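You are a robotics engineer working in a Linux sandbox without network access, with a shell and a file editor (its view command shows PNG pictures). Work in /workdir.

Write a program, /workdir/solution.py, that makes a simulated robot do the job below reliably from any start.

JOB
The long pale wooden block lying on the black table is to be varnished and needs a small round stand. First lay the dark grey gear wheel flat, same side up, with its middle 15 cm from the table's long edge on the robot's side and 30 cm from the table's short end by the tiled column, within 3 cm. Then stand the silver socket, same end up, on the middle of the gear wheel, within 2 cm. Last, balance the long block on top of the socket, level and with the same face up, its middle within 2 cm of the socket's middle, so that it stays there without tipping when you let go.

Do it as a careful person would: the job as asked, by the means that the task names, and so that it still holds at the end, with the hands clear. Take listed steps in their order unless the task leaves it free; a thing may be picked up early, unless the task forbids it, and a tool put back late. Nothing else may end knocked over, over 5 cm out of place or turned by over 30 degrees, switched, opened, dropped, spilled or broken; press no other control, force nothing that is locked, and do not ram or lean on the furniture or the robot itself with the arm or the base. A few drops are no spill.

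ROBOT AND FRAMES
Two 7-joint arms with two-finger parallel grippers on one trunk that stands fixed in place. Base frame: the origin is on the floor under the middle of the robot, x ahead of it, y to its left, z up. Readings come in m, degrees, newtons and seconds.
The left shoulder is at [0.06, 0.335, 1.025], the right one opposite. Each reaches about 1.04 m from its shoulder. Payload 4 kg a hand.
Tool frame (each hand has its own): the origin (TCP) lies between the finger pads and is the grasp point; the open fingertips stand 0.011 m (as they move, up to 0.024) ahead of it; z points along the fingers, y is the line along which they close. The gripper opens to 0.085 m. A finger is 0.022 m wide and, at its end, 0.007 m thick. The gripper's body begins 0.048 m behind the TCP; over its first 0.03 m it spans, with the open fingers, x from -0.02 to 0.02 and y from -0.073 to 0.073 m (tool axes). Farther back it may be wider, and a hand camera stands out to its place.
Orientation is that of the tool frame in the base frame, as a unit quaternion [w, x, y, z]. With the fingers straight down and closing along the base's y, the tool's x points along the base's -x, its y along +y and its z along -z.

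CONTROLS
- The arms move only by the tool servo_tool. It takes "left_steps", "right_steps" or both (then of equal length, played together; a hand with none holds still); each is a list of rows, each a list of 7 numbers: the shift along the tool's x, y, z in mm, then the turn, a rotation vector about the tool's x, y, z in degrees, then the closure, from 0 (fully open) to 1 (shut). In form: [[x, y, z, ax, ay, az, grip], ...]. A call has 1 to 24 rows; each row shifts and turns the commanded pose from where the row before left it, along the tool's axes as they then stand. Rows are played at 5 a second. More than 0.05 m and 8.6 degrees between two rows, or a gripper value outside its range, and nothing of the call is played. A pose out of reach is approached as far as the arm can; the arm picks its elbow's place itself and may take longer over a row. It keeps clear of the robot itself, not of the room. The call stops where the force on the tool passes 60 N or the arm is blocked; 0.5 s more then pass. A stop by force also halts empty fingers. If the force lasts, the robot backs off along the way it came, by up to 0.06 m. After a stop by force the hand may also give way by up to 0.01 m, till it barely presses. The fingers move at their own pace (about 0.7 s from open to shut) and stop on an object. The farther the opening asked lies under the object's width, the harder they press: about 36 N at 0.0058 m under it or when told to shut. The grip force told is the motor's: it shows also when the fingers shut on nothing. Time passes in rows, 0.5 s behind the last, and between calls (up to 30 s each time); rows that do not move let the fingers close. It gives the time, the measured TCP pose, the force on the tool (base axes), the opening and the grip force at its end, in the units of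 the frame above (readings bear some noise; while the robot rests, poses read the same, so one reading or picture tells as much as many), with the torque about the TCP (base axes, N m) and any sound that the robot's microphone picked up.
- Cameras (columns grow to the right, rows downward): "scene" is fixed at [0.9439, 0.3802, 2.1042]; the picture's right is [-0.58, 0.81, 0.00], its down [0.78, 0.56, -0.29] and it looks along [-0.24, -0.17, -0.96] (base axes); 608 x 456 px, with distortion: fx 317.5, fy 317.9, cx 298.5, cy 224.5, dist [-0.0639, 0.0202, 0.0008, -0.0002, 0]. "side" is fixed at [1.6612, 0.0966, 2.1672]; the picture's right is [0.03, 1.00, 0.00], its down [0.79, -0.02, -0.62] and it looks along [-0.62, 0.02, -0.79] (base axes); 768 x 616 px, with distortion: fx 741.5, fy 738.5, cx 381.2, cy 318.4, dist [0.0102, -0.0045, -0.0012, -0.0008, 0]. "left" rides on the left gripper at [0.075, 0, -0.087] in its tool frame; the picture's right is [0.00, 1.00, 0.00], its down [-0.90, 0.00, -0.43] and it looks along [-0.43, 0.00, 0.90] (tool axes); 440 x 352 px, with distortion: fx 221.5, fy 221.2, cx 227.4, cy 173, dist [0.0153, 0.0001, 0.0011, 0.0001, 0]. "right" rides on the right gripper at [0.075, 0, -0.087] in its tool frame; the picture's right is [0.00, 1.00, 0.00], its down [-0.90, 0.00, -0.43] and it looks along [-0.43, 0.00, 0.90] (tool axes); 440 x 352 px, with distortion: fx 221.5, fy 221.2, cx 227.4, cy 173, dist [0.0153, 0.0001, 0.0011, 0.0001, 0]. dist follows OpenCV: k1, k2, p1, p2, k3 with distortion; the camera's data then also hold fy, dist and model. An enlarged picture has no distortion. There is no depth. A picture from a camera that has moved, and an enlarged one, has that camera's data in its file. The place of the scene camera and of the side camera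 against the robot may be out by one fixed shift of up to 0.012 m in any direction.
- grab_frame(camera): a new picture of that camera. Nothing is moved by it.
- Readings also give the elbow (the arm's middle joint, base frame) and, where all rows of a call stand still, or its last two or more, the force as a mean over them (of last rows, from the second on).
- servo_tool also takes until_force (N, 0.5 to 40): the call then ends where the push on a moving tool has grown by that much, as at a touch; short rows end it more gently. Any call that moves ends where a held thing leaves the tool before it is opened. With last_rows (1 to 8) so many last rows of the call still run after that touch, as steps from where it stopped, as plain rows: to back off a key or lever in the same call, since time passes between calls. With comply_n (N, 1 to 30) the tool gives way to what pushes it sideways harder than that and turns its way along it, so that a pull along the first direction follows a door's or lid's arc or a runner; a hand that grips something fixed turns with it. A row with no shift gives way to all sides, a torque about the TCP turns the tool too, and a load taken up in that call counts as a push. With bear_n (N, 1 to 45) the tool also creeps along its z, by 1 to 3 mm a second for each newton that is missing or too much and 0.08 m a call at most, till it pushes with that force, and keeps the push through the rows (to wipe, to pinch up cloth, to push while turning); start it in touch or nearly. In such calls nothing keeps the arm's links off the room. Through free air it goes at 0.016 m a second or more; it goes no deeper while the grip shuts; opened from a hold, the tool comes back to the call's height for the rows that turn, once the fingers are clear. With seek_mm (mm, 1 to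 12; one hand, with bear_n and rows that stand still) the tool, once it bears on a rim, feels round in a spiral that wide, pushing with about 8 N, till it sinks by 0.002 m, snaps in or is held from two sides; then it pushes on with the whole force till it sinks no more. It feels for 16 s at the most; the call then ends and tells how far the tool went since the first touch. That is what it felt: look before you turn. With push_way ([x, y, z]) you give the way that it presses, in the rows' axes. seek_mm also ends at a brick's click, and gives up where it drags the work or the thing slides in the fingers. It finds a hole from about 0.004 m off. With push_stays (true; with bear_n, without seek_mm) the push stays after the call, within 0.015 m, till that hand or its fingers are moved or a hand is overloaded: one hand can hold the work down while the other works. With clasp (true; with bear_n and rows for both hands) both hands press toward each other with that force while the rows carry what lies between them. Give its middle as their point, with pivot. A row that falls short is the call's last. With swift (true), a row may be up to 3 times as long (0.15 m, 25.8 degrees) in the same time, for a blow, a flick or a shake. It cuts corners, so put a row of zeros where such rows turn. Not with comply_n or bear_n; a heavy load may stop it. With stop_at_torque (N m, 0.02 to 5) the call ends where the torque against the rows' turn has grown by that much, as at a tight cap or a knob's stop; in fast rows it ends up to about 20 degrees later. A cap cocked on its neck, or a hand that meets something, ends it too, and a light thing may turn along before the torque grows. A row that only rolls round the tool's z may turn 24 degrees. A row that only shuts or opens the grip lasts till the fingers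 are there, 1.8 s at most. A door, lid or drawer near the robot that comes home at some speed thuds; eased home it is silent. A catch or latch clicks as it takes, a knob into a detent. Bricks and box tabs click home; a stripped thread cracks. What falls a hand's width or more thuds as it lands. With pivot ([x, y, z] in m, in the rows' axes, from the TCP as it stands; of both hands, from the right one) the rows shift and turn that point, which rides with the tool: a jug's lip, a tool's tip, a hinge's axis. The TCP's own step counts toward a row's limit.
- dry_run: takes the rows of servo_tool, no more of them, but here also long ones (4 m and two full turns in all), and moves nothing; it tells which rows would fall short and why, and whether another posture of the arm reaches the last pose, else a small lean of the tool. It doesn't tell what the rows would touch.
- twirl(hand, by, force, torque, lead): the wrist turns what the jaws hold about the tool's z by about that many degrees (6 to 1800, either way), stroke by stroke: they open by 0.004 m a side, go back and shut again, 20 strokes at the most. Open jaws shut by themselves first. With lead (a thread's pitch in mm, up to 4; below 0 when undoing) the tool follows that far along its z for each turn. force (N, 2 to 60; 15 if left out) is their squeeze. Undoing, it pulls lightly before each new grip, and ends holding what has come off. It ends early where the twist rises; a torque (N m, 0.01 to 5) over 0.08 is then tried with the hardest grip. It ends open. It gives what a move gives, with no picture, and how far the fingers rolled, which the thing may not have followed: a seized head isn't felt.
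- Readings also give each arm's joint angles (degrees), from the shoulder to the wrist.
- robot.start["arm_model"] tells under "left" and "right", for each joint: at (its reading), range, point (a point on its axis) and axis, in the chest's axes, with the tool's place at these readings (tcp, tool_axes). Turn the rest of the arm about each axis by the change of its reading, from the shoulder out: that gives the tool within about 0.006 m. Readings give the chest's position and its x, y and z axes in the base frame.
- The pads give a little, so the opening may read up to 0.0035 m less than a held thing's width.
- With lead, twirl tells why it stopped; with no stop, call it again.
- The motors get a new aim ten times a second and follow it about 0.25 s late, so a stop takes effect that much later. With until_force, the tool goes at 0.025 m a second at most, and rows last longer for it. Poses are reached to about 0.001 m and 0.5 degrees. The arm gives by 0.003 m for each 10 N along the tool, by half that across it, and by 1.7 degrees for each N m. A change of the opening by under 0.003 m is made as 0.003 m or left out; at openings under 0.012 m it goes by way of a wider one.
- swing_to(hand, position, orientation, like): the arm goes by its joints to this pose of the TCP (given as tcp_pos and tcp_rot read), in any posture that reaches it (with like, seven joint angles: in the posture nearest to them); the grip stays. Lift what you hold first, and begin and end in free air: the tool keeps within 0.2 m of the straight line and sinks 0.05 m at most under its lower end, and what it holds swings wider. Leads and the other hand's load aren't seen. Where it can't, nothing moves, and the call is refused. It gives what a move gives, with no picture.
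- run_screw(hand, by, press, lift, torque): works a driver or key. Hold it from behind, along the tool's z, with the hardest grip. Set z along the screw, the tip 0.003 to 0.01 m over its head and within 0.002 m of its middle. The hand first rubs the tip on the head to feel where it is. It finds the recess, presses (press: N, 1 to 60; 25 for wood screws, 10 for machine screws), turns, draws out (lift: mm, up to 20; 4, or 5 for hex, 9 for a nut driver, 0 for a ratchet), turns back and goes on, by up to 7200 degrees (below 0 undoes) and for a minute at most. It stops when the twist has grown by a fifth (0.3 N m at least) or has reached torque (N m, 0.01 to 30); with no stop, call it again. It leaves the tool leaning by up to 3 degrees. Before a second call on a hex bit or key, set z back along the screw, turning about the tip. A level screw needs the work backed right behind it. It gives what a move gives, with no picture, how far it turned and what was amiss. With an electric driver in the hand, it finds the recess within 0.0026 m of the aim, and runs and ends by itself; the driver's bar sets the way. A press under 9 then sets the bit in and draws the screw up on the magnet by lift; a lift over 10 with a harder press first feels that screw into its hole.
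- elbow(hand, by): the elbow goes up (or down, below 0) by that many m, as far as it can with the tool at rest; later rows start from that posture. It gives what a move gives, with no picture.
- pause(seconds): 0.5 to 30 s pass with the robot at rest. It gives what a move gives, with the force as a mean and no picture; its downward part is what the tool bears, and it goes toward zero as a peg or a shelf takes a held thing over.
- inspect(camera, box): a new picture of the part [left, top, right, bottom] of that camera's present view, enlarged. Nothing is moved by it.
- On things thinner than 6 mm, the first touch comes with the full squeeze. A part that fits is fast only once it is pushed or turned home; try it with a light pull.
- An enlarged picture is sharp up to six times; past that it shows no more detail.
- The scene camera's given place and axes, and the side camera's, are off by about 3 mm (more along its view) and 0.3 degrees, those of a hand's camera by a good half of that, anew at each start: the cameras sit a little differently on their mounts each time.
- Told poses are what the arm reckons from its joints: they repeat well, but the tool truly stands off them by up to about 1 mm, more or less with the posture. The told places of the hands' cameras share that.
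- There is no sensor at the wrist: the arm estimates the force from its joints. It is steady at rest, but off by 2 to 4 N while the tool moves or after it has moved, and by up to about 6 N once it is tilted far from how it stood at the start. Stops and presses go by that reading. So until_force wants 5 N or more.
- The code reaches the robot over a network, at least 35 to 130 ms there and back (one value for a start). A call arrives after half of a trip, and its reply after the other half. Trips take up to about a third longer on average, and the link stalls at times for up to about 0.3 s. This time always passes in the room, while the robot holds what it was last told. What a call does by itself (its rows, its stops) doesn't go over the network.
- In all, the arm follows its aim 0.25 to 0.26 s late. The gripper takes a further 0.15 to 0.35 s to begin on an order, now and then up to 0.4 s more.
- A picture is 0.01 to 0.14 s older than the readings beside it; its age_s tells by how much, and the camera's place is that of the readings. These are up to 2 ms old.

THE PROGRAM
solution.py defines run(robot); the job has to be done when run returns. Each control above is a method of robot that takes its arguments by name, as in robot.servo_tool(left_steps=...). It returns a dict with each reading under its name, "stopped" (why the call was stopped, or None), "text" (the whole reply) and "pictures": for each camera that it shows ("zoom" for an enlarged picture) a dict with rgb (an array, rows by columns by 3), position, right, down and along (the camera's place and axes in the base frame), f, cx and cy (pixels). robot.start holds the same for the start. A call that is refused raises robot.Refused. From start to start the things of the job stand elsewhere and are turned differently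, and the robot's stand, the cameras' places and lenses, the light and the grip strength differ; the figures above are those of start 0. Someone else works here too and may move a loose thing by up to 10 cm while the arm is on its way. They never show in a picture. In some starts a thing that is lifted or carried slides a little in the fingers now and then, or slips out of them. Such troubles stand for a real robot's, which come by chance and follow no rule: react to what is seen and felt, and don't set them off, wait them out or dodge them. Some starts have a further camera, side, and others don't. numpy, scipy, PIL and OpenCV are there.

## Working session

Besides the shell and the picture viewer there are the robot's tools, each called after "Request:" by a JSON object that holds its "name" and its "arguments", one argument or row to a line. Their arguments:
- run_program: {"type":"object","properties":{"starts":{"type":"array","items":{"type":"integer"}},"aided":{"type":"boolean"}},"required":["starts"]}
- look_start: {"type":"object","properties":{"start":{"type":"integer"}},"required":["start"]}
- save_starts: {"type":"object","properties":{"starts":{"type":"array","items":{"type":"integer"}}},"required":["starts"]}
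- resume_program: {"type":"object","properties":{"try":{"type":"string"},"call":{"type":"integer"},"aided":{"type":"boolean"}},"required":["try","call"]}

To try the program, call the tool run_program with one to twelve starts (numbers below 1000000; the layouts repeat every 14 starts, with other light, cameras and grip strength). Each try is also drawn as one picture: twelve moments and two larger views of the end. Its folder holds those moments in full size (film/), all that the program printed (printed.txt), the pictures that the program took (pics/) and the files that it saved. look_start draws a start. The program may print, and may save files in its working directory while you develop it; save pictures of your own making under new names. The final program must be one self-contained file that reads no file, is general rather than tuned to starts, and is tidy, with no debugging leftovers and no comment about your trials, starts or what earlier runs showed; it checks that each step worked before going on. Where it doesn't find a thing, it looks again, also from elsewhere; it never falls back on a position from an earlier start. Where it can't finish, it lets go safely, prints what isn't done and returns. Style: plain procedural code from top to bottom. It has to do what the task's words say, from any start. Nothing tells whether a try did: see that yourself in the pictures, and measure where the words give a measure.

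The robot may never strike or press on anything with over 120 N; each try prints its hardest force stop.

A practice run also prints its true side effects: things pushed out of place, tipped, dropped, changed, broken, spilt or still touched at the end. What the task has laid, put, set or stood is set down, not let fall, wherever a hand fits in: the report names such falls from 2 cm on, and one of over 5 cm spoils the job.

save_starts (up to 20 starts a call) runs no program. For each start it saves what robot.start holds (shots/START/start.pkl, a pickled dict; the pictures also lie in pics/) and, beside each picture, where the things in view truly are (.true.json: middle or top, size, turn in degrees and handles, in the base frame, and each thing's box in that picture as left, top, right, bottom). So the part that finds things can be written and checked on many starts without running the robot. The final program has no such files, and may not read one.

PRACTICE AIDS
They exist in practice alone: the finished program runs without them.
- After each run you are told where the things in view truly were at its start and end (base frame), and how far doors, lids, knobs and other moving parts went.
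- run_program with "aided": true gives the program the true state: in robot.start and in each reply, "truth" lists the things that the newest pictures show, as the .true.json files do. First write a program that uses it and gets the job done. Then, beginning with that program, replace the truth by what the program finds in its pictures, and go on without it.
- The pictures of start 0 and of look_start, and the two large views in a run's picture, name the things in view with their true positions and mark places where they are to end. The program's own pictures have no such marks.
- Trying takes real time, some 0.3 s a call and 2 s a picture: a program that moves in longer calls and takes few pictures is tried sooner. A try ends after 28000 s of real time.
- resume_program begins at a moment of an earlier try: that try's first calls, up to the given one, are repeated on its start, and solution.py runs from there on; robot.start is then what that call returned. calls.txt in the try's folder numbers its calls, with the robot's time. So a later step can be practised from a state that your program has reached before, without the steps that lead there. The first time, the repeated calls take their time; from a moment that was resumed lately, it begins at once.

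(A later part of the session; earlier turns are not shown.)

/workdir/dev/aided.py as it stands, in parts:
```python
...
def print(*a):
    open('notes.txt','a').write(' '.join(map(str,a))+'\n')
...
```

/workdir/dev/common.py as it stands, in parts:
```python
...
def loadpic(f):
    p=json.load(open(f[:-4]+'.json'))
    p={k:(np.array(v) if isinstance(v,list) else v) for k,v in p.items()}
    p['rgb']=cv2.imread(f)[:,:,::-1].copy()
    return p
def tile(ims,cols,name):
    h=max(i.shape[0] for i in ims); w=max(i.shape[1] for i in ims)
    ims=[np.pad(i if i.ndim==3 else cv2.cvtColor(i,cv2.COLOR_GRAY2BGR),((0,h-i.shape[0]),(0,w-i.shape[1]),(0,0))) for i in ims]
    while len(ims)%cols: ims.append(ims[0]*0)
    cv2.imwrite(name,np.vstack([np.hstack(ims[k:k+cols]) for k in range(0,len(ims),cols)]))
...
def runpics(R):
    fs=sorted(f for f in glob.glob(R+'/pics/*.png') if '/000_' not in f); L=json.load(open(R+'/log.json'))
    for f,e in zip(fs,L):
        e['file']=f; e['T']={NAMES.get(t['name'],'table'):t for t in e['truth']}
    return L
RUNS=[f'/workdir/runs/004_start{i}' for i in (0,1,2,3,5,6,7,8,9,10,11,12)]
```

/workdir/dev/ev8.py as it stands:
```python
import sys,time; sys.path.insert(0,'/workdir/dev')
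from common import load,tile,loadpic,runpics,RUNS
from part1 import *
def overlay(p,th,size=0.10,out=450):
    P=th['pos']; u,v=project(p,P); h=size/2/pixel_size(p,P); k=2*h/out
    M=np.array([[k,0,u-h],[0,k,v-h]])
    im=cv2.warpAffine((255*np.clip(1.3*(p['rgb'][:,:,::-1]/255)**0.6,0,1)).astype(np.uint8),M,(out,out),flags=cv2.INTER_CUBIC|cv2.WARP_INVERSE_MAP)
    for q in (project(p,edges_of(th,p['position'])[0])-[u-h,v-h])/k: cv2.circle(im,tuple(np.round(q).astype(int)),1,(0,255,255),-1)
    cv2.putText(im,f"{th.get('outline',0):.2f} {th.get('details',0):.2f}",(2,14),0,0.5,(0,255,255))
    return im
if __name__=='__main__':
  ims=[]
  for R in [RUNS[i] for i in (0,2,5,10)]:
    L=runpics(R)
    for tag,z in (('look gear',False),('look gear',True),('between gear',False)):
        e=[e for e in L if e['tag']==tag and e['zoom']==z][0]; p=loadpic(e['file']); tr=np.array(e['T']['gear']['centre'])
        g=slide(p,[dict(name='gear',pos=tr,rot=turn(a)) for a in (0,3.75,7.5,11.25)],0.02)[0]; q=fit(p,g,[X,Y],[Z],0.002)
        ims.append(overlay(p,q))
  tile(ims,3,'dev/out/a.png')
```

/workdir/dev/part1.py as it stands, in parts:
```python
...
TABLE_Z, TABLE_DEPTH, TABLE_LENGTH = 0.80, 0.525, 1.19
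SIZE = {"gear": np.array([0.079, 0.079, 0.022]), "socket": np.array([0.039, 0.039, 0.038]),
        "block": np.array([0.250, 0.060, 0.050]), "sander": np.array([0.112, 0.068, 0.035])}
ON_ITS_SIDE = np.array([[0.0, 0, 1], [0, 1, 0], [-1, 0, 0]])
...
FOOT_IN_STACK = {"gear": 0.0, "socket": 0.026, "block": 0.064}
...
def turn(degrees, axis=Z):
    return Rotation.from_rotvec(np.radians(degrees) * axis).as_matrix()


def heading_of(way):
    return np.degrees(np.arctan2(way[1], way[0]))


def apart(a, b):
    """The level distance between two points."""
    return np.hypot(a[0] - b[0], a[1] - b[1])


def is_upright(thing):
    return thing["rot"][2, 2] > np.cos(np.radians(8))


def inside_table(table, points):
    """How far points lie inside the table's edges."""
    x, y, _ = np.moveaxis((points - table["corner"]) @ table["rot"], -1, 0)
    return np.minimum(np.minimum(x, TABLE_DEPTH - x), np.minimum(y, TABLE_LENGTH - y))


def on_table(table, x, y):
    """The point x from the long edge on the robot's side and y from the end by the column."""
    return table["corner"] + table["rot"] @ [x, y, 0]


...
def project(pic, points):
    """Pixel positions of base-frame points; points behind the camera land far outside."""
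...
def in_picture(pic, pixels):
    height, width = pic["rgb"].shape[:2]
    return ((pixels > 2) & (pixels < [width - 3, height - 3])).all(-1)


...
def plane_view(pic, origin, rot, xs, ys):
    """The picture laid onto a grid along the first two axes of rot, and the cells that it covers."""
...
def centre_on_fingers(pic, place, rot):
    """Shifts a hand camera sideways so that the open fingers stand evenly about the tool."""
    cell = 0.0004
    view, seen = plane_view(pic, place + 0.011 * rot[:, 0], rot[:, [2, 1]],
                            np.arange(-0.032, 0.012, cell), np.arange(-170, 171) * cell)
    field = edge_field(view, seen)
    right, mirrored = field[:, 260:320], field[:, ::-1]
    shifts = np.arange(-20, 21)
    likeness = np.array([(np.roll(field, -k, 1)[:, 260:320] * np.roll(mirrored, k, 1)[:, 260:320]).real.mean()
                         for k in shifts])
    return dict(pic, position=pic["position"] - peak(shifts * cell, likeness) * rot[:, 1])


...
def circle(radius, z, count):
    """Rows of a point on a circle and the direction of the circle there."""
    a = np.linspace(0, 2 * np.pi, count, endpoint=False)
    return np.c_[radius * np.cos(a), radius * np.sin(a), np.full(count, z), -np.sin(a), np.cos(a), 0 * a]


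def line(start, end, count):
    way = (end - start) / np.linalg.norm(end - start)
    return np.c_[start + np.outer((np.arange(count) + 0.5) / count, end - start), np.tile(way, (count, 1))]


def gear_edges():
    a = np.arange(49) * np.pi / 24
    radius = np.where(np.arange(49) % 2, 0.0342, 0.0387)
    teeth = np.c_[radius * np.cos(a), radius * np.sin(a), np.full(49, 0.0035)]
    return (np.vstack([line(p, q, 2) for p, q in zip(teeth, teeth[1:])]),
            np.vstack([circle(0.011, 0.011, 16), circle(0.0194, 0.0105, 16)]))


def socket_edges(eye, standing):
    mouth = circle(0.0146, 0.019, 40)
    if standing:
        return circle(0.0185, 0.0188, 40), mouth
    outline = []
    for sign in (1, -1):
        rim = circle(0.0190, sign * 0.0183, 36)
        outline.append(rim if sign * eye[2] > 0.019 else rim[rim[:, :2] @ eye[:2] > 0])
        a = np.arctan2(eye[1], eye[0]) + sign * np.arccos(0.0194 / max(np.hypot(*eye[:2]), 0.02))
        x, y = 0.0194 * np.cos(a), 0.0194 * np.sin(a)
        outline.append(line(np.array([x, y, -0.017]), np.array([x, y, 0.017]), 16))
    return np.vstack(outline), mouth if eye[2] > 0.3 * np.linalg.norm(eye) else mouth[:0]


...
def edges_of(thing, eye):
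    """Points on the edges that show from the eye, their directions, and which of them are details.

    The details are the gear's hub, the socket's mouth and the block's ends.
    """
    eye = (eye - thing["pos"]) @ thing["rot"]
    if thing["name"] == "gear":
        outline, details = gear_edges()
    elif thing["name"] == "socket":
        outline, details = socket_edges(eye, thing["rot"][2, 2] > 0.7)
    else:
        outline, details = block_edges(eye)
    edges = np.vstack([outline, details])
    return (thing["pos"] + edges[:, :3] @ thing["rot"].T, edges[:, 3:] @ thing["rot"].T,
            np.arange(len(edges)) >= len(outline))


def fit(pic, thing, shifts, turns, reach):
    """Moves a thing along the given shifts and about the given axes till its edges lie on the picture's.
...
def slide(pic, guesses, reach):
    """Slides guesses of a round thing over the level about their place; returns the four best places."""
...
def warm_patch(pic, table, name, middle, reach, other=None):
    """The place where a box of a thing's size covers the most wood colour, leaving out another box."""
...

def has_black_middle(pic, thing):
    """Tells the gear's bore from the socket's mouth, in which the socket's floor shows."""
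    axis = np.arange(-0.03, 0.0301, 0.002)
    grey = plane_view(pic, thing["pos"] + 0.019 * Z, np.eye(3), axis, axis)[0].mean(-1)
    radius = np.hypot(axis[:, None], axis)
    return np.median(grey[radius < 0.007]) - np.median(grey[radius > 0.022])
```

View /workdir/dev/out/a.png

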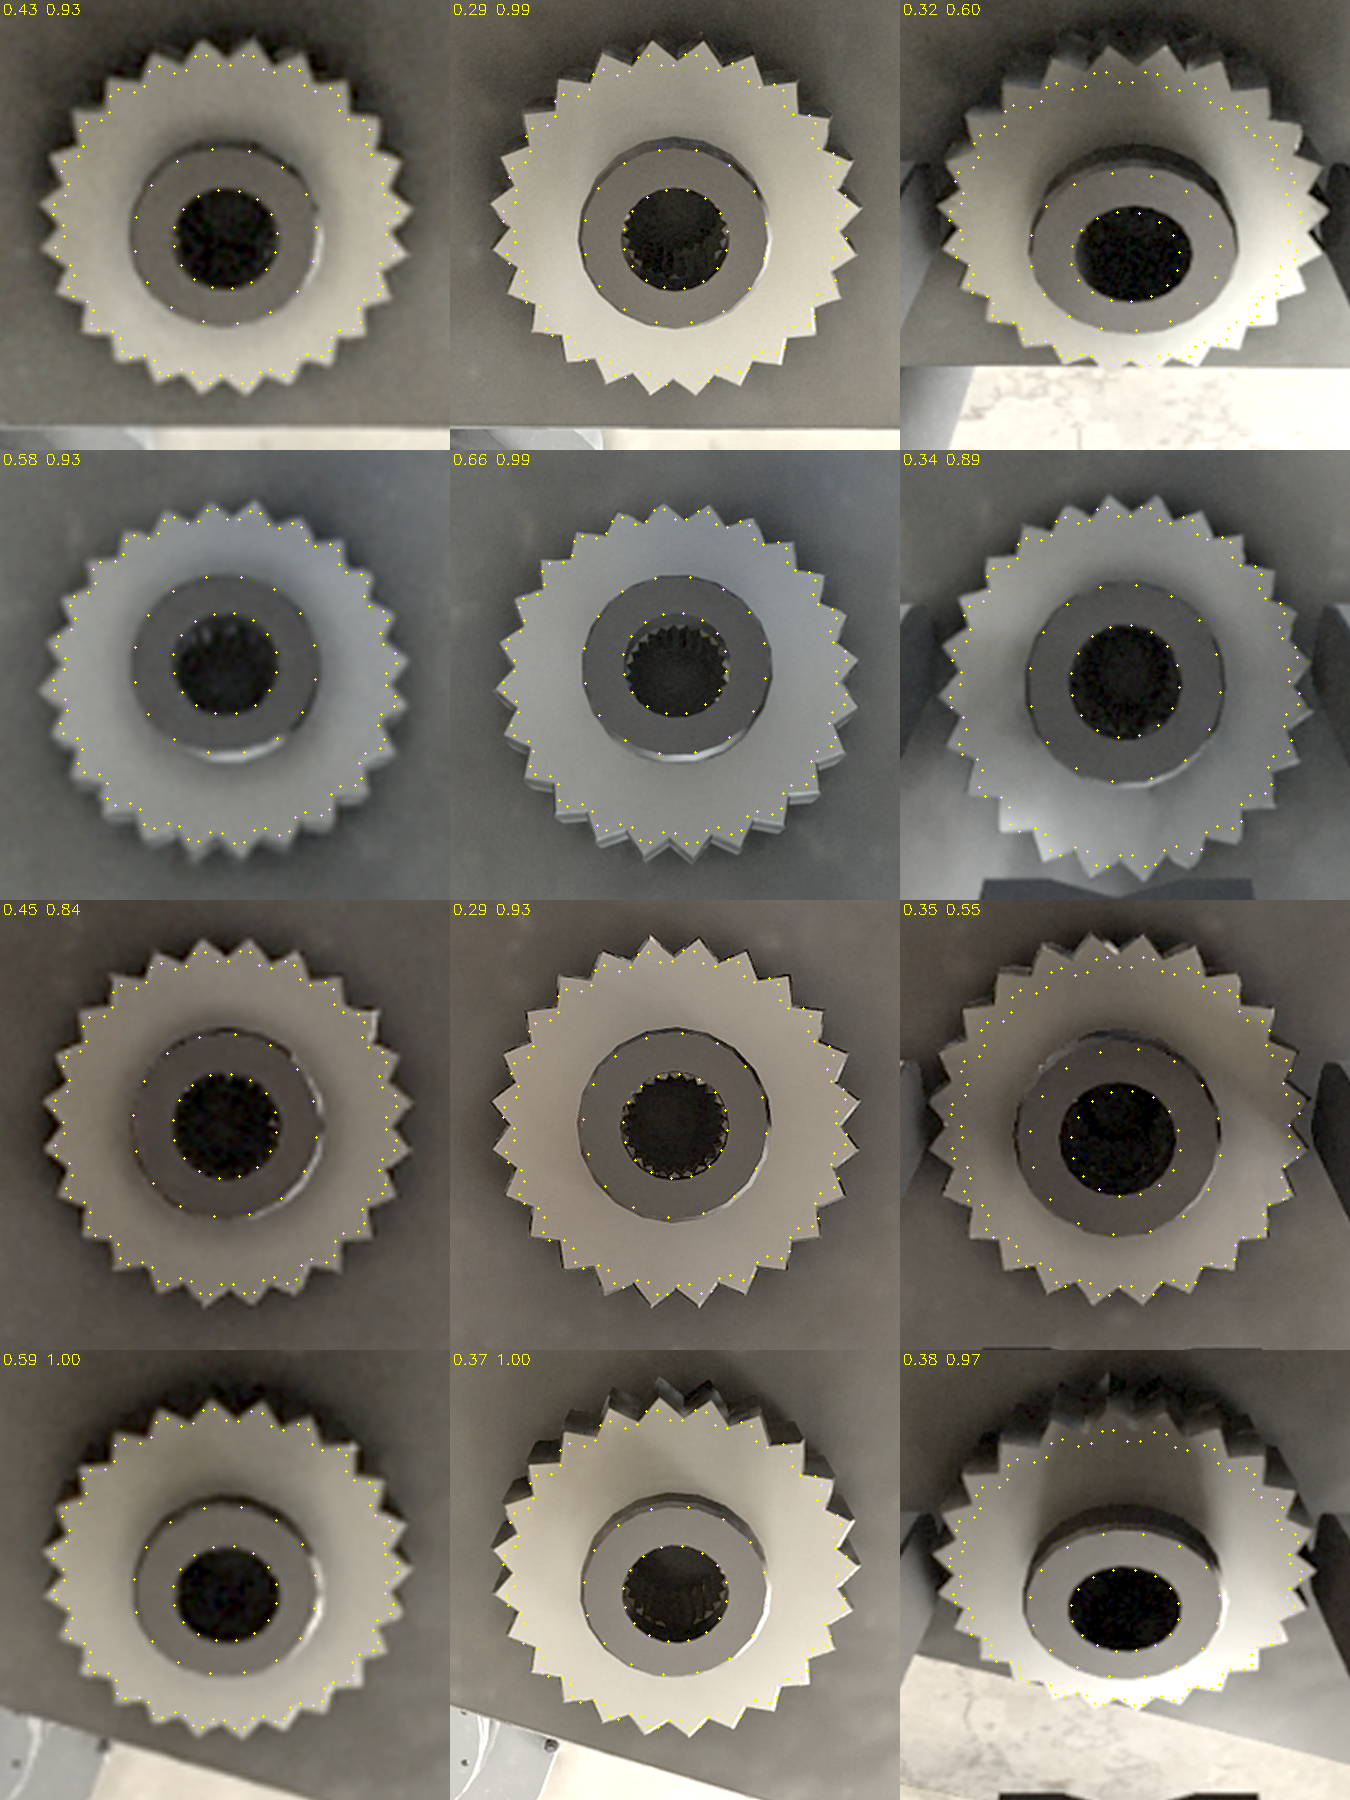

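```bash
cd /workdir && cat > dev/ev9.py <<'EOF'
import sys,time; sys.path.insert(0,'/workdir/dev')
from common import load,tile,loadpic,runpics,RUNS
import part1
from part1 import *
np.set_printoptions(suppress=True,precision=2,linewidth=200)
def teeth(rt,rr,z):
    a = np.arange(49) * np.pi / 24
    radius = np.where(np.arange(49) % 2, rr, rt)
    t = np.c_[radius * np.cos(a), radius * np.sin(a), np.full(49, z)]
    return np.vstack([line(p, q, 2) for p, q in zip(t, t[1:])])
data=[]
for R in RUNS:
    L=runpics(R)
    for tag,z in (('look gear',True),('between gear',False)):
        e=[e for e in L if e['tag']==tag and e['zoom']==z][-1]; data.append((loadpic(e['file']),np.array(e['T']['gear']['centre']),e))
print([d[2]['T']['gear']['size'] for d in data[::2]])
def trial(model,name,phases=(0,)):
    part1.gear_edges=lambda:(model,model[:0]); out=[]
    for p,tr,e in data:
        best=None
        for dz in (0,0.004,0.008):
            g=slide(p,[dict(name='gear',pos=tr+[0,0,dz],rot=turn(a)) for a in phases],0.008)[0]
            if best is None or g['match']>best['match']: best=g
        q=fit(p,best,[X,Y,Z],[Z] if len(phases)>1 else [],0.0015); ray=(tr-p['position']); ray/=-ray[2]
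        d=q['pos']-tr; out.append([d[2]*1000,q['outline'],*(1000*(d+ray*d[2])[:2]),*ray[:2],1000*(p['position'][2]-0.8)])
    o=np.array(out); print(name,'z look',o[::2,0].mean().round(1),o[::2,0].std().round(1),'z between',o[1::2,0].mean().round(1),o[1::2,0].std().round(1),'support',o[:,1].mean().round(2), 'H',o[::2,6].mean().round(),o[1::2,6].mean().round())
    A=o[:,4:6].ravel(); b=o[:,2:4].ravel(); print('   parallax z',(-(A@b)/(A@A)).round(1))
for rt,rr in ((0.0387,0.0342),(0.0395,0.035),(0.0395,0.0345),(0.040,0.0355)):
    trial(teeth(rt,rr,0.0035),f'teeth {rt} {rr}',(0,3.75,7.5,11.25))
for r in (0.011,0.0115): trial(circle(r,0.011,40),f'bore {r}')
for r in (0.019,0.020): trial(circle(r,0.011,40),f'hub {r}')
EOF
python3 dev/ev9.py
```

```text
[[0.077, 0.077, 0.022], [0.077, 0.077, 0.022], [0.077, 0.077, 0.022], [0.077, 0.077, 0.022], [0.077, 0.077, 0.022], [0.077, 0.077, 0.022], [0.077, 0.077, 0.022], [0.077, 0.077, 0.022], [0.077, 0.077, 0.022], [0.077, 0.077, 0.022], [0.077, 0.077, 0.022], [0.077, 0.077, 0.022]]
teeth 0.0387 0.0342 z look 7.4 2.0 z between 5.7 2.1 support 0.99 H 213.0 125.0
   parallax z -3.8
teeth 0.0395 0.035 z look 3.2 2.1 z between 3.4 2.1 support 0.99 H 213.0 125.0
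   parallax z -4.0
teeth 0.0395 0.0345 z look 4.6 2.1 z between 4.2 2.1 support 0.99 H 213.0 125.0
   parallax z -4.0
teeth 0.04 0.0355 z look 0.5 2.1 z between 2.0 2.1 support 0.99 H 213.0 125.0
   parallax z -4.1
bore 0.011 z look 1.2 2.4 z between 1.8 2.6 support 0.98 H 213.0 125.0
   parallax z -4.9
bore 0.0115 z look -6.2 2.5 z between -2.8 2.8 support 0.98 H 213.0 125.0
   parallax z -5.6
hub 0.019 z look 7.2 2.9 z between 5.4 2.3 support 0.97 H 213.0 125.0
   parallax z -3.5
hub 0.02 z look 0.0 4.6 z between 1.0 3.4 support 0.96 H 213.0 125.0
   parallax z -3.2
```

```bash
cd /workdir && python3 - <<'EOF'
import re
s=open('dev/part1.py').read()
s=s.replace('"gear": np.array([0.079, 0.079, 0.022])','"gear": np.array([0.079, 0.079, 0.026])')
s=s.replace('0.0342, 0.0387)','0.035, 0.0395)').replace('np.full(49, 0.0035)','np.full(49, 0.0052)')
s=s.replace('circle(0.011, 0.011, 16), circle(0.0194, 0.0105, 16)','circle(0.0108, 0.013, 16), circle(0.0194, 0.0127, 16)')
open('dev/part1.py','w').write(s)
EOF
cat > dev/ev10.py <<'EOF'
import sys,time; sys.path.insert(0,'/workdir/dev')
from common import load,tile,loadpic,runpics,RUNS
import part1
from part1 import *
from ev8 import overlay
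np.set_printoptions(suppress=True,precision=2,linewidth=200)
data=[];B=[]
for R in RUNS:
    L=runpics(R)
    if R.endswith('6'): continue
    for tag,z in (('look socket',True),('between socket',False)):
        e=[e for e in L if e['tag']==tag and e['zoom']==z][-1]; data.append((loadpic(e['file']),np.array(e['T']['socket']['centre']),e))
    for tag in ('look block','between block'):
        e=[e for e in L if e['tag']==tag][-1]; B.append((loadpic(e['file']),np.array(e['T']['block']['centre']),e))
def trial(model,name,phases=(0,)):
    part1.socket_edges=lambda *a:(model,model[:0]); out=[]
    for p,tr,e in data:
        best=slide(p,[dict(name='socket',pos=tr,rot=turn(0))],0.005)[0]
        q=fit(p,best,[X,Y,Z],[],0.001); ray=(tr-p['position']); ray/=-ray[2]
        d=q['pos']-tr; out.append([d[2]*1000,q['outline'],*(1000*(d+ray*d[2])[:2]),*ray[:2],1000*(p['position'][2]-0.8)])
    o=np.array(out); print(name,'z look',np.median(o[::2,0]).round(1),o[::2,0].std().round(1),'z between',np.median(o[1::2,0]).round(1),o[1::2,0].std().round(1),'support',o[:,1].mean().round(2), 'H',o[::2,6].mean().round(),o[1::2,6].mean().round())
    A=o[:,4:6].ravel(); b=o[:,2:4].ravel(); print('   parallax z',(-(A@b)/(A@A)).round(1))
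for r in (0.0146,0.015,0.0185,0.019): trial(circle(r,0.019,40),f'ring {r}')
ims=[]
for p,tr,e in B:
    g=dict(name='block',pos=tr,rot=turn(e['T']['block']['yaw']))
    q=fit(p,g,[X,Y,Z] if 'look' in e['tag'] else [X,Z],[Z],0.006); q2=fit(p,g,[X,Y] if 'look' in e['tag'] else [X],[Z],0.006); print(e['tag'],(q['pos']-tr)*1000,q['outline'].round(2))
    ims.append(overlay(p,q2,0.3 if 'look' in e['tag'] else 0.12,800))
tile(ims[:4],2,'dev/out/a.png')
EOF
python3 dev/ev10.py
```

```text
ring 0.0146 z look 0.2 1.8 z between -0.4 2.3 support 0.87 H 222.0 136.0
   parallax z -1.0
ring 0.015 z look -4.4 3.7 z between -1.6 3.0 support 0.85 H 222.0 136.0
   parallax z -0.7
ring 0.0185 z look 5.0 1.9 z between 1.7 1.6 support 0.96 H 222.0 136.0
   parallax z 1.2
ring 0.019 z look 0.5 2.3 z between -0.8 1.5 support 0.97 H 222.0 136.0
   parallax z 1.2
look block [-0.19 -1.43  5.68] 0.97
between block [0.15 0.   3.22] 0.94
look block [ 0.27 -0.96 -0.97] 0.97
between block [ 0.84  0.   -2.16] 0.89
look block [-2.31  2.82  3.23] 0.97
between block [-1.98  0.    0.83] 0.91
look block [-1.06 -3.09  7.92] 0.96
between block [-0.57  0.    5.19] 0.91
look block [0.22 0.64 1.38] 0.91
between block [ 0.81  0.   -0.04] 0.75
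look block [2.39 1.69 1.58] 0.97
between block [ 1.63  0.   -1.04] 0.89
look block [-1.96  0.43  3.58] 0.96
between block [-1.5   0.    0.07] 0.79
look block [0.61 0.09 6.39] 0.97
between block [0.61 0.   3.51] 0.94
look block [-0.58  0.52  4.1 ] 0.94
between block [-0.59  0.    0.74] 0.6
look block [ 0.32 -0.18  7.11] 0.98
between block [1.28 0.   5.04] 0.96
look block [ 1.77 -2.74  8.12] 0.96
between block [2.02 0.   3.12] 0.82
```

View /workdir/dev/out/a.png

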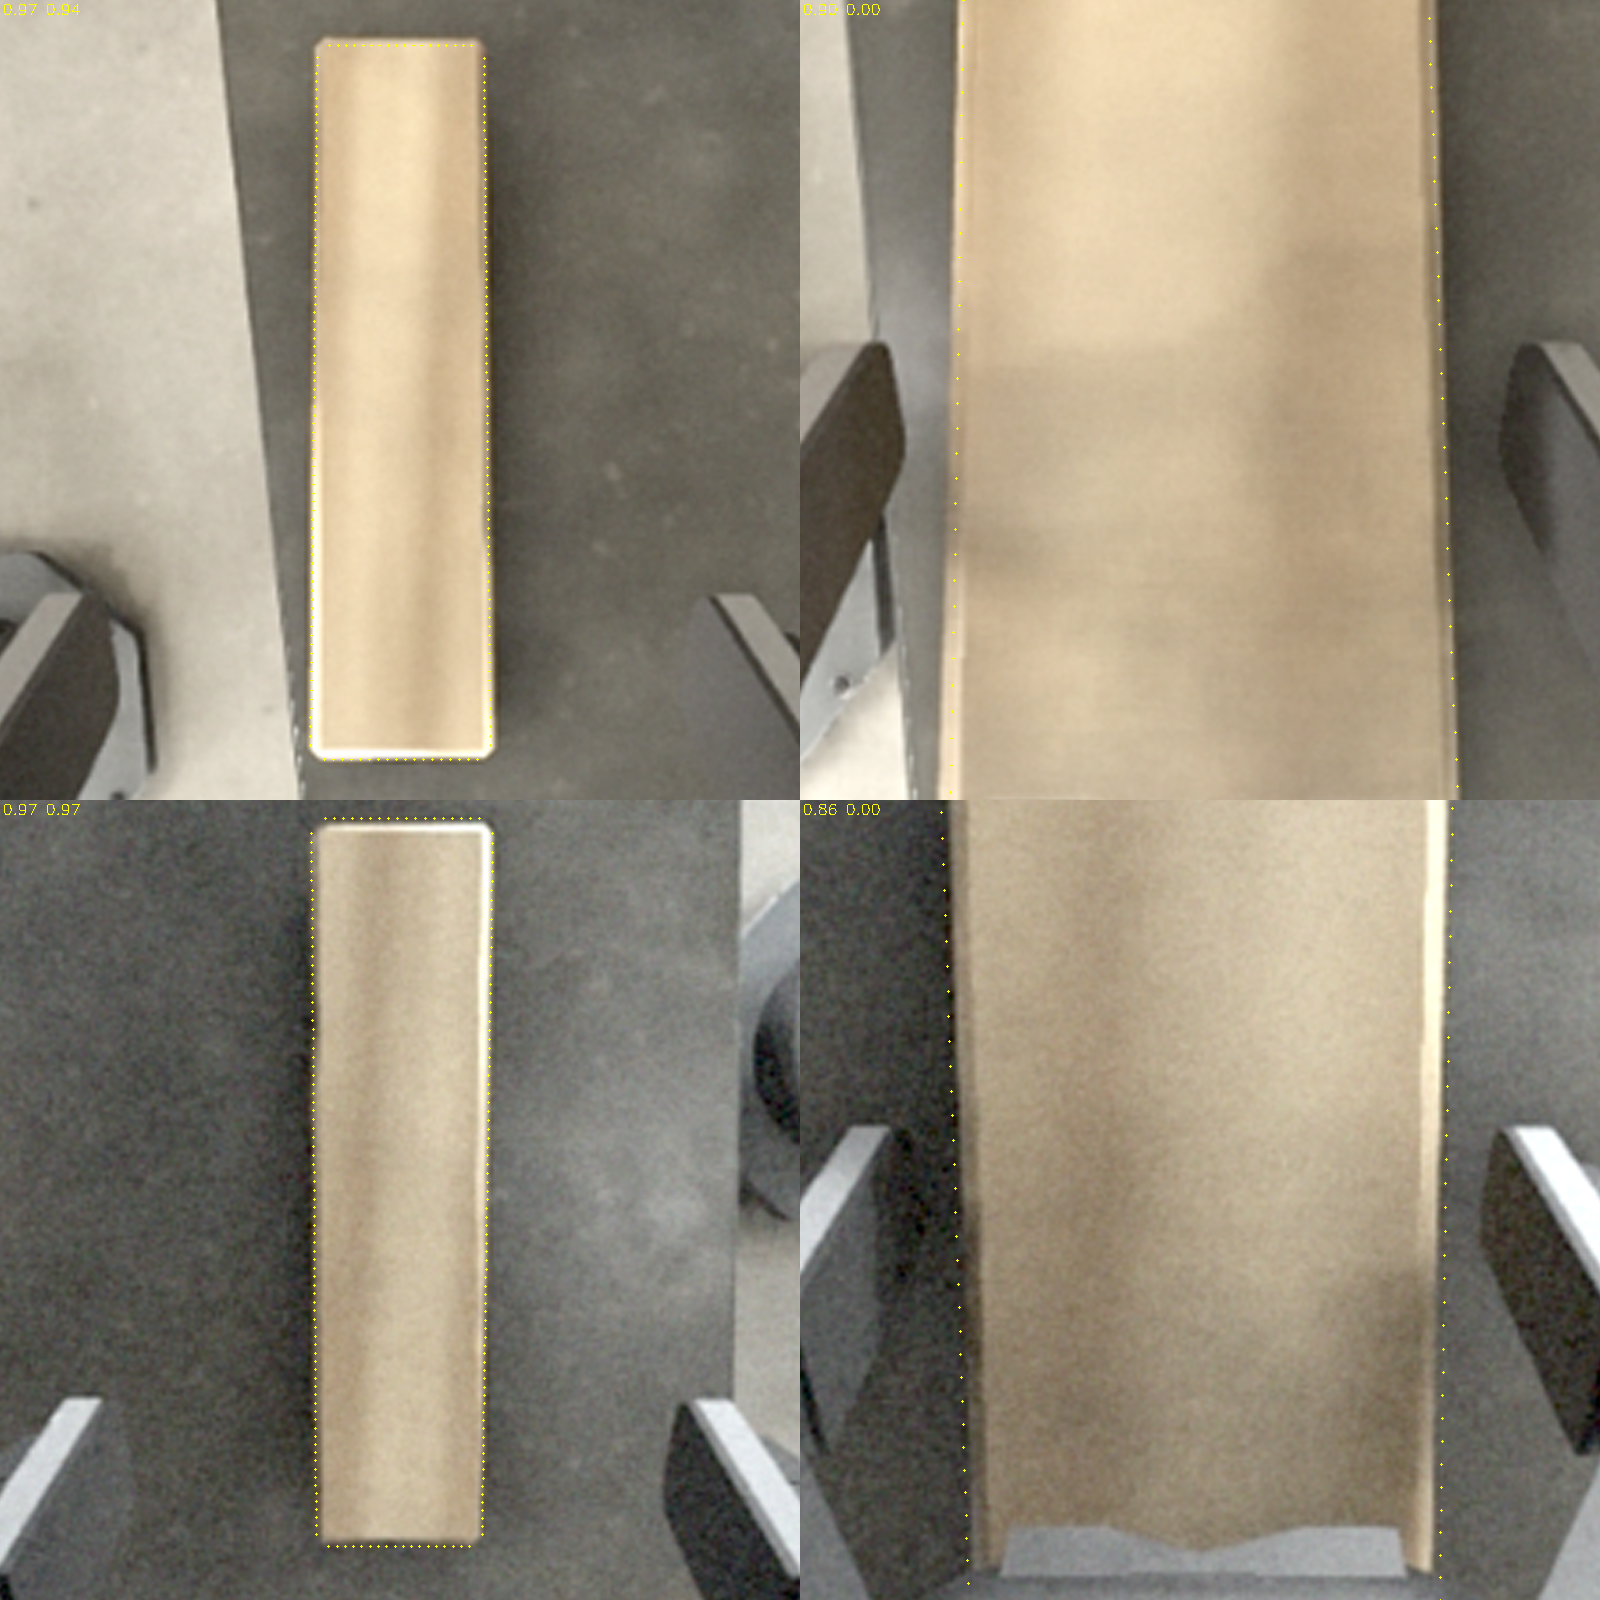

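```bash
cd /workdir && python3 - <<'EOF'
s=open('dev/part1.py').read()
s=s.replace('return circle(0.0185, 0.0188, 40), mouth','return circle(0.019, 0.0188, 40), mouth')
s=s.replace("    right, mirrored = field[:, 260:320], field[:, ::-1]\n","    mirrored = field[:, ::-1]\n")
s=s[:s.index('def has_black_middle')]
s+='''def has_black_middle(pic, thing):
    """Tells the gear's bore from the socket's mouth, in which the socket's floor shows."""
    axis = np.arange(-0.03, 0.0301, 0.002)
    grey = plane_view(pic, thing["pos"] + 0.019 * Z, np.eye(3), axis, axis)[0].mean(-1)
    radius = np.hypot(axis[:, None], axis)
    return np.median(grey[radius < 0.007]) - np.median(grey[radius > 0.022]) < -0.5


def convinces(pic, thing):
    if thing["name"] == "socket" and is_standing(thing):
        return min(thing["outline"], thing["details"]) > 0.5 and not has_black_middle(pic, thing)
    return thing["outline"] > 0.6


def settle(pic, guess):
    """Fits a round thing that is nearly in place."""
    return fit(pic, guess, [X, Y], [] if guess["name"] == "socket" and is_standing(guess) else [Z], 0.002)


def confirm(pic, thing, reach):
    """The thing measured anew if the picture shows it within reach of its place, else None."""
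    if thing["name"] == "block":
        seen = fit(pic, thing, [X, Y], [Z], reach)
    else:
        seen = settle(pic, slide(pic, [thing], reach)[0])
    return seen if convinces(pic, seen) and apart(seen["pos"], thing["pos"]) < reach else None


def find_gear(pic, state, middle, reach):
    place = np.r_[middle[:2], TABLE_Z + SIZE["gear"][2] / 2]
    for guess in slide(pic, [dict(name="gear", pos=place, rot=turn(a)) for a in (0, 3.75, 7.5, 11.25)], reach):
        if guess["match"] > 0.35 and inside_table(state["table"], guess["pos"]) > -0.01:
            gear = settle(pic, guess)
            if convinces(pic, gear):
                return gear
    return None


def turn_mouth(pic, socket, earlier):
    """Decides which end of a lying socket is the open one."""
    both = [socket, dict(socket, rot=turn(180) @ socket["rot"])]
    eye = (pic["position"] - socket["pos"]) / np.linalg.norm(pic["position"] - socket["pos"])
    facing, away = sorted(both, key=lambda thing: -thing["rot"][:, 2] @ eye)
    if facing["rot"][:, 2] @ eye > 0.4:
        return facing if settle(pic, facing)["details"] > 0.5 else away
    return facing if earlier is None else max(both, key=lambda thing: thing["rot"][:, 2] @ earlier["rot"][:, 2])


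def find_socket(pic, state, middle, reach):
    """Looks for the socket on the table and on the gear, first standing and then lying."""
    gear = state["things"].get("gear")
    levels = [(np.r_[middle[:2], TABLE_Z + 0.019], reach, False)]
    if gear is not None and apart(gear["pos"], middle) < 1.5 * reach:
        levels.append((gear["pos"] + 0.032 * Z, 0.03, True))
    for rots in ([np.eye(3)], [turn(a) @ ON_ITS_SIDE for a in range(0, 180, 12)]):
        found = []
        for place, span, on_gear in levels:
            for guess in slide(pic, [dict(name="socket", pos=place, rot=rot) for rot in rots], span):
                over_gear = gear is not None and apart(guess["pos"], gear["pos"]) < 0.042
                if guess["match"] > 0.35 and over_gear == on_gear and inside_table(state["table"], guess["pos"]) > -0.01:
                    found.append(settle(pic, guess))
        found = [socket for socket in found if convinces(pic, socket)]
        if found:
            socket = max(found, key=lambda thing: thing["score"] + thing["match"])
            return socket if is_standing(socket) else turn_mouth(pic, socket, state["things"].get("socket"))
    return None


def find_block(pic, state, middle, reach):
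    """Looks for the block; from near by it also tells whether it lies on the table, on the stack or aslant."""
    patch = warm_patch(pic, state["table"], "block", np.r_[middle[:2], TABLE_Z + 0.025], reach)
    if patch["match"] < 0.6:
        return None
    ray = (patch["pos"] - pic["position"]) / (patch["pos"][2] - pic["position"][2])
    guesses = [dict(patch, pos=patch["pos"] + foot * ray) for foot in (0.0, FOOT_IN_STACK["block"])]
    block = fit(pic, guesses[0], [X, Y], [Z], 0.015)
    if pic["position"][2] < TABLE_Z + 0.6:
        guesses.append(dict(patch, pos=patch["pos"] + 0.03 * ray))
        block = max((fit(pic, guess, [X, Y, Z], [Z, guess["rot"][:, 1]], 0.02) for guess in guesses),
                    key=lambda thing: thing["outline"] + thing["details"])
        for guess in guesses[:2]:
            if is_upright(block) and abs(block["pos"][2] - 0.005 - guess["pos"][2]) < 0.015:
                level = dict(block, pos=np.r_[block["pos"][:2], guess["pos"][2]], rot=turn(heading_of(block["rot"][:, 0])))
                block = fit(pic, level, [X, Y], [Z], 0.012)
    return block if convinces(pic, block) and block["details"] > 0.3 else None


FINDERS = {"gear": find_gear, "socket": find_socket, "block": find_block}
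'''
s=s.replace('''def inside_table(''','''def is_standing(thing):
    return thing["rot"][2, 2] > 0.7


def inside_table(''').replace('socket_edges(eye, thing["rot"][2, 2] > 0.7)','socket_edges(eye, is_standing(thing))')
open('dev/part1.py','w').write(s)
EOF
cat > dev/ev11.py <<'EOF'
import sys,time; sys.path.insert(0,'/workdir/dev')
from common import load,tile,loadpic,runpics,RUNS
import part1
from part1 import *
from collections import defaultdict
np.set_printoptions(suppress=True,precision=2,linewidth=200)
O=defaultdict(list)
def true(T,n):
    t=T[n]; c=np.array(t['centre'],float)
    if n=='gear': c[2]+=0.002
    return dict(name=n,pos=c,rot=turn(t['yaw']))
for R in RUNS:
    L=runpics(R); top=L[0]['T']['table']['top']; table=dict(corner=np.array([top[0]-0.2625,top[1]-0.595,0.8]),rot=np.eye(3)); s=int(R.split('start')[1]); k=0; T={}
    for e in L:
        T.update(e['T']); p=loadpic(e['file']); w=e['tag'].split()
        state=dict(table=table,things={'gear':true(T,'gear')}); jobs=[]
        if e['tag']=='tile':
            c=on_table(table,(0.14,0.40)[k//2],(0.12,0.42)[k%2]); k+=1; jobs=[('gear',c,0.17),('socket',c,0.17)]
        elif w[0] in('look','placed') and not e['zoom']:
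            jobs=[(n,true(T,w[1])['pos']+0.01,0.13) for n in ('gear','socket','block')]
        for n,c,reach in jobs:
            t0=time.time(); q=FINDERS[n](p,state,c,reach); tr=true(T,n); inside=(np.abs(tr['pos']-c)[:2]<reach-0.02).all() and in_picture(p,project(p,tr['pos']))
            if q is None:
                if inside and (n==w[-1] or e['tag']=='tile' or (n,e['tag'])==('gear','placed socket')): print('MISS',s,e['tag'],n,e['file'])
                continue
            d=(q['pos']-tr['pos'])*1000
            if np.linalg.norm(d)>(25 if e['tag']=='tile' else 9): print('FALSE',s,e['tag'],n,d,q['rot'][2,2].round(2),q['match'],q['outline'],q['details'],e['file']); continue
            O[n,e['tag'],bool(is_standing(q))].append([q['match'],q['outline'],q['details'],*np.abs(d),time.time()-t0])
for k in sorted(O): a=np.array(O[k]); print(k,len(a),'min',a.min(0)[:3],'max',a.max(0)[3:])
EOF
time python3 dev/ev11.py
```

```text
FALSE 5 tile socket [-312.28 -307.93    0.  ] 0.0 0.504663 0.6394721186438272 0.0 /workdir/runs/004_start5/pics/012_zoom.png
FALSE 5 tile socket [-319.01  132.79    0.  ] 0.0 0.52186847 0.6312424415765807 0.0 /workdir/runs/004_start5/pics/013_zoom.png
FALSE 6 placed socket socket [-13.22  -2.35   0.  ] 1.0 0.37443468 0.5058435440063477 0.658002233505249 /workdir/runs/004_start6/pics/118_right.png
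FALSE 7 look gear socket [-135.95 -209.01   26.  ] 0.0 0.41037 0.603137352887322 0.0 /workdir/runs/004_start7/pics/023_right.png
FALSE 8 tile socket [-469.88   44.84    0.  ] 0.0 0.50854415 0.6666740594908248 0.0 /workdir/runs/004_start8/pics/013_zoom.png
MISS 8 placed socket gear /workdir/runs/004_start8/pics/116_right.png
FALSE 9 tile socket [-216.8    88.09    0.  ] 0.0 0.4747969 0.6013225732847701 0.0 /workdir/runs/004_start9/pics/013_zoom.png
FALSE 10 tile socket [261.76 359.8    0.  ] 0.0 0.51151764 0.6104728343874909 0.0 /workdir/runs/004_start10/pics/015_zoom.png
MISS 11 look socket socket /workdir/runs/004_start11/pics/098_right.png
FALSE 11 look block socket [187.86 301.21 -26.  ] 0.0 0.39220408 0.6190130009370691 0.0 /workdir/runs/004_start11/pics/126_left.png
FALSE 12 tile socket [-157.33  309.09    0.  ] 0.0 0.40910706 0.6170621916305187 0.0 /workdir/runs/004_start12/pics/013_zoom.png
FALSE 12 placed gear socket [-183.39  111.04    0.  ] 0.0 0.46554485 0.7400693228078443 0.0 /workdir/runs/004_start12/pics/045_left.png
('block', 'look block', True) 13 min [0.91 0.91 0.85] max [2.41 6.34 0.   0.18]
('block', 'placed block', True) 12 min [0.84 0.94 0.81] max [2.79 4.27 1.   0.16]
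('block', 'placed gear', True) 1 min [0.76 0.92 0.97] max [0.06 0.24 0.   0.19]
('block', 'placed socket', True) 1 min [0.85 0.95 0.92] max [0.09 0.38 0.   0.18]
('gear', 'look gear', True) 19 min [0.6  0.95 0.83] max [2.01 3.59 0.   0.07]
('gear', 'look socket', True) 6 min [0.37 0.63 0.54] max [2.07 2.26 0.   0.07]
('gear', 'placed gear', True) 11 min [0.64 0.82 0.74] max [3.24 3.27 0.   0.07]
('gear', 'placed socket', True) 11 min [0.36 0.8  0.42] max [2.9  2.59 0.   0.08]
('gear', 'tile', True) 16 min [0.68 0.96 0.78] max [13.09 13.58  0.    0.11]
('socket', 'look block', True) 2 min [0.37 0.51 0.51] max [2.5  2.36 0.   0.03]
('socket', 'look gear', True) 2 min [0.56 0.73 0.74] max [0.81 3.76 0.   0.05]
('socket', 'look socket', False) 3 min [0.49 0.63 0.  ] max [4.38 0.7  0.   0.2 ]
('socket', 'look socket', True) 13 min [0.57 0.59 0.63] max [2.03 2.04 0.   0.05]
('socket', 'placed gear', False) 1 min [0.49 0.65 0.58] max [2.56 1.42 0.   0.29]
('socket', 'placed gear', True) 1 min [0.82 0.97 0.57] max [0.78 1.8  0.   0.04]
('socket', 'placed socket', True) 11 min [0.62 0.77 0.78] max [3.9  1.91 0.   0.04]
('socket', 'tile', True) 19 min [0.74 0.7  0.82] max [11.49 12.72  0.    0.09]
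real	0m44.880s
user	0m42.640s
sys	0m2.927s
```

```bash
cd /workdir && cat > dev/ev12.py <<'EOF'
import sys,time; sys.path.insert(0,'/workdir/dev')
from common import load,tile,loadpic,runpics,RUNS
from part1 import *
from ev8 import overlay
np.set_printoptions(suppress=True,precision=2,linewidth=200)
ims=[]
for s,f,d in ((5,'012_zoom',(-312,-308,0)),(5,'013_zoom',(-319,133,0)),(7,'023_right',(-136,-209,26)),(8,'013_zoom',(-470,45,0)),(9,'013_zoom',(-217,88,0)),(10,'015_zoom',(262,360,0)),(12,'013_zoom',(-157,309,0)),(12,'045_left',(-183,111,0)),(11,'098_right',None),(11,'099_zoom',None),(8,'116_right','g'),(6,'118_right',None)):
    L=runpics(f'/workdir/runs/004_start{s}'); T={}
    for e in L:
        T.update(e['T'])
        if f in e['file']: break
    p=loadpic(e['file']); c=np.array(T['socket']['centre'])
    if d=='g': q=settle(p,slide(p,[dict(name='gear',pos=np.array(T['gear']['centre'])+0.002*Z,rot=turn(a)) for a in (0,3.75,7.5,11.25)],0.02)[0])
    elif d is None: q=settle(p,slide(p,[dict(name='socket',pos=c,rot=np.eye(3))],0.02)[0])
    else: q=settle(p,slide(p,[dict(name='socket',pos=c+np.array(d)/1000,rot=turn(a)@ON_ITS_SIDE) for a in range(0,180,12)],0.005)[0])
    print(s,f,q['match']); ims.append(overlay(p,q,0.11,360))
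tile(ims,4,'dev/out/a.png')
EOF
python3 dev/ev12.py
```

```text
5 012_zoom 0.57216567
5 013_zoom 0.54714423
7 023_right 0.40981516
8 013_zoom 0.5050992
9 013_zoom 0.46672487
10 015_zoom 0.50346005
12 013_zoom 0.39506137
12 045_left 0.4998109
11 098_right 0.75153553
11 099_zoom 0.76338995
8 116_right 0.3113845
6 118_right 0.36882544
```

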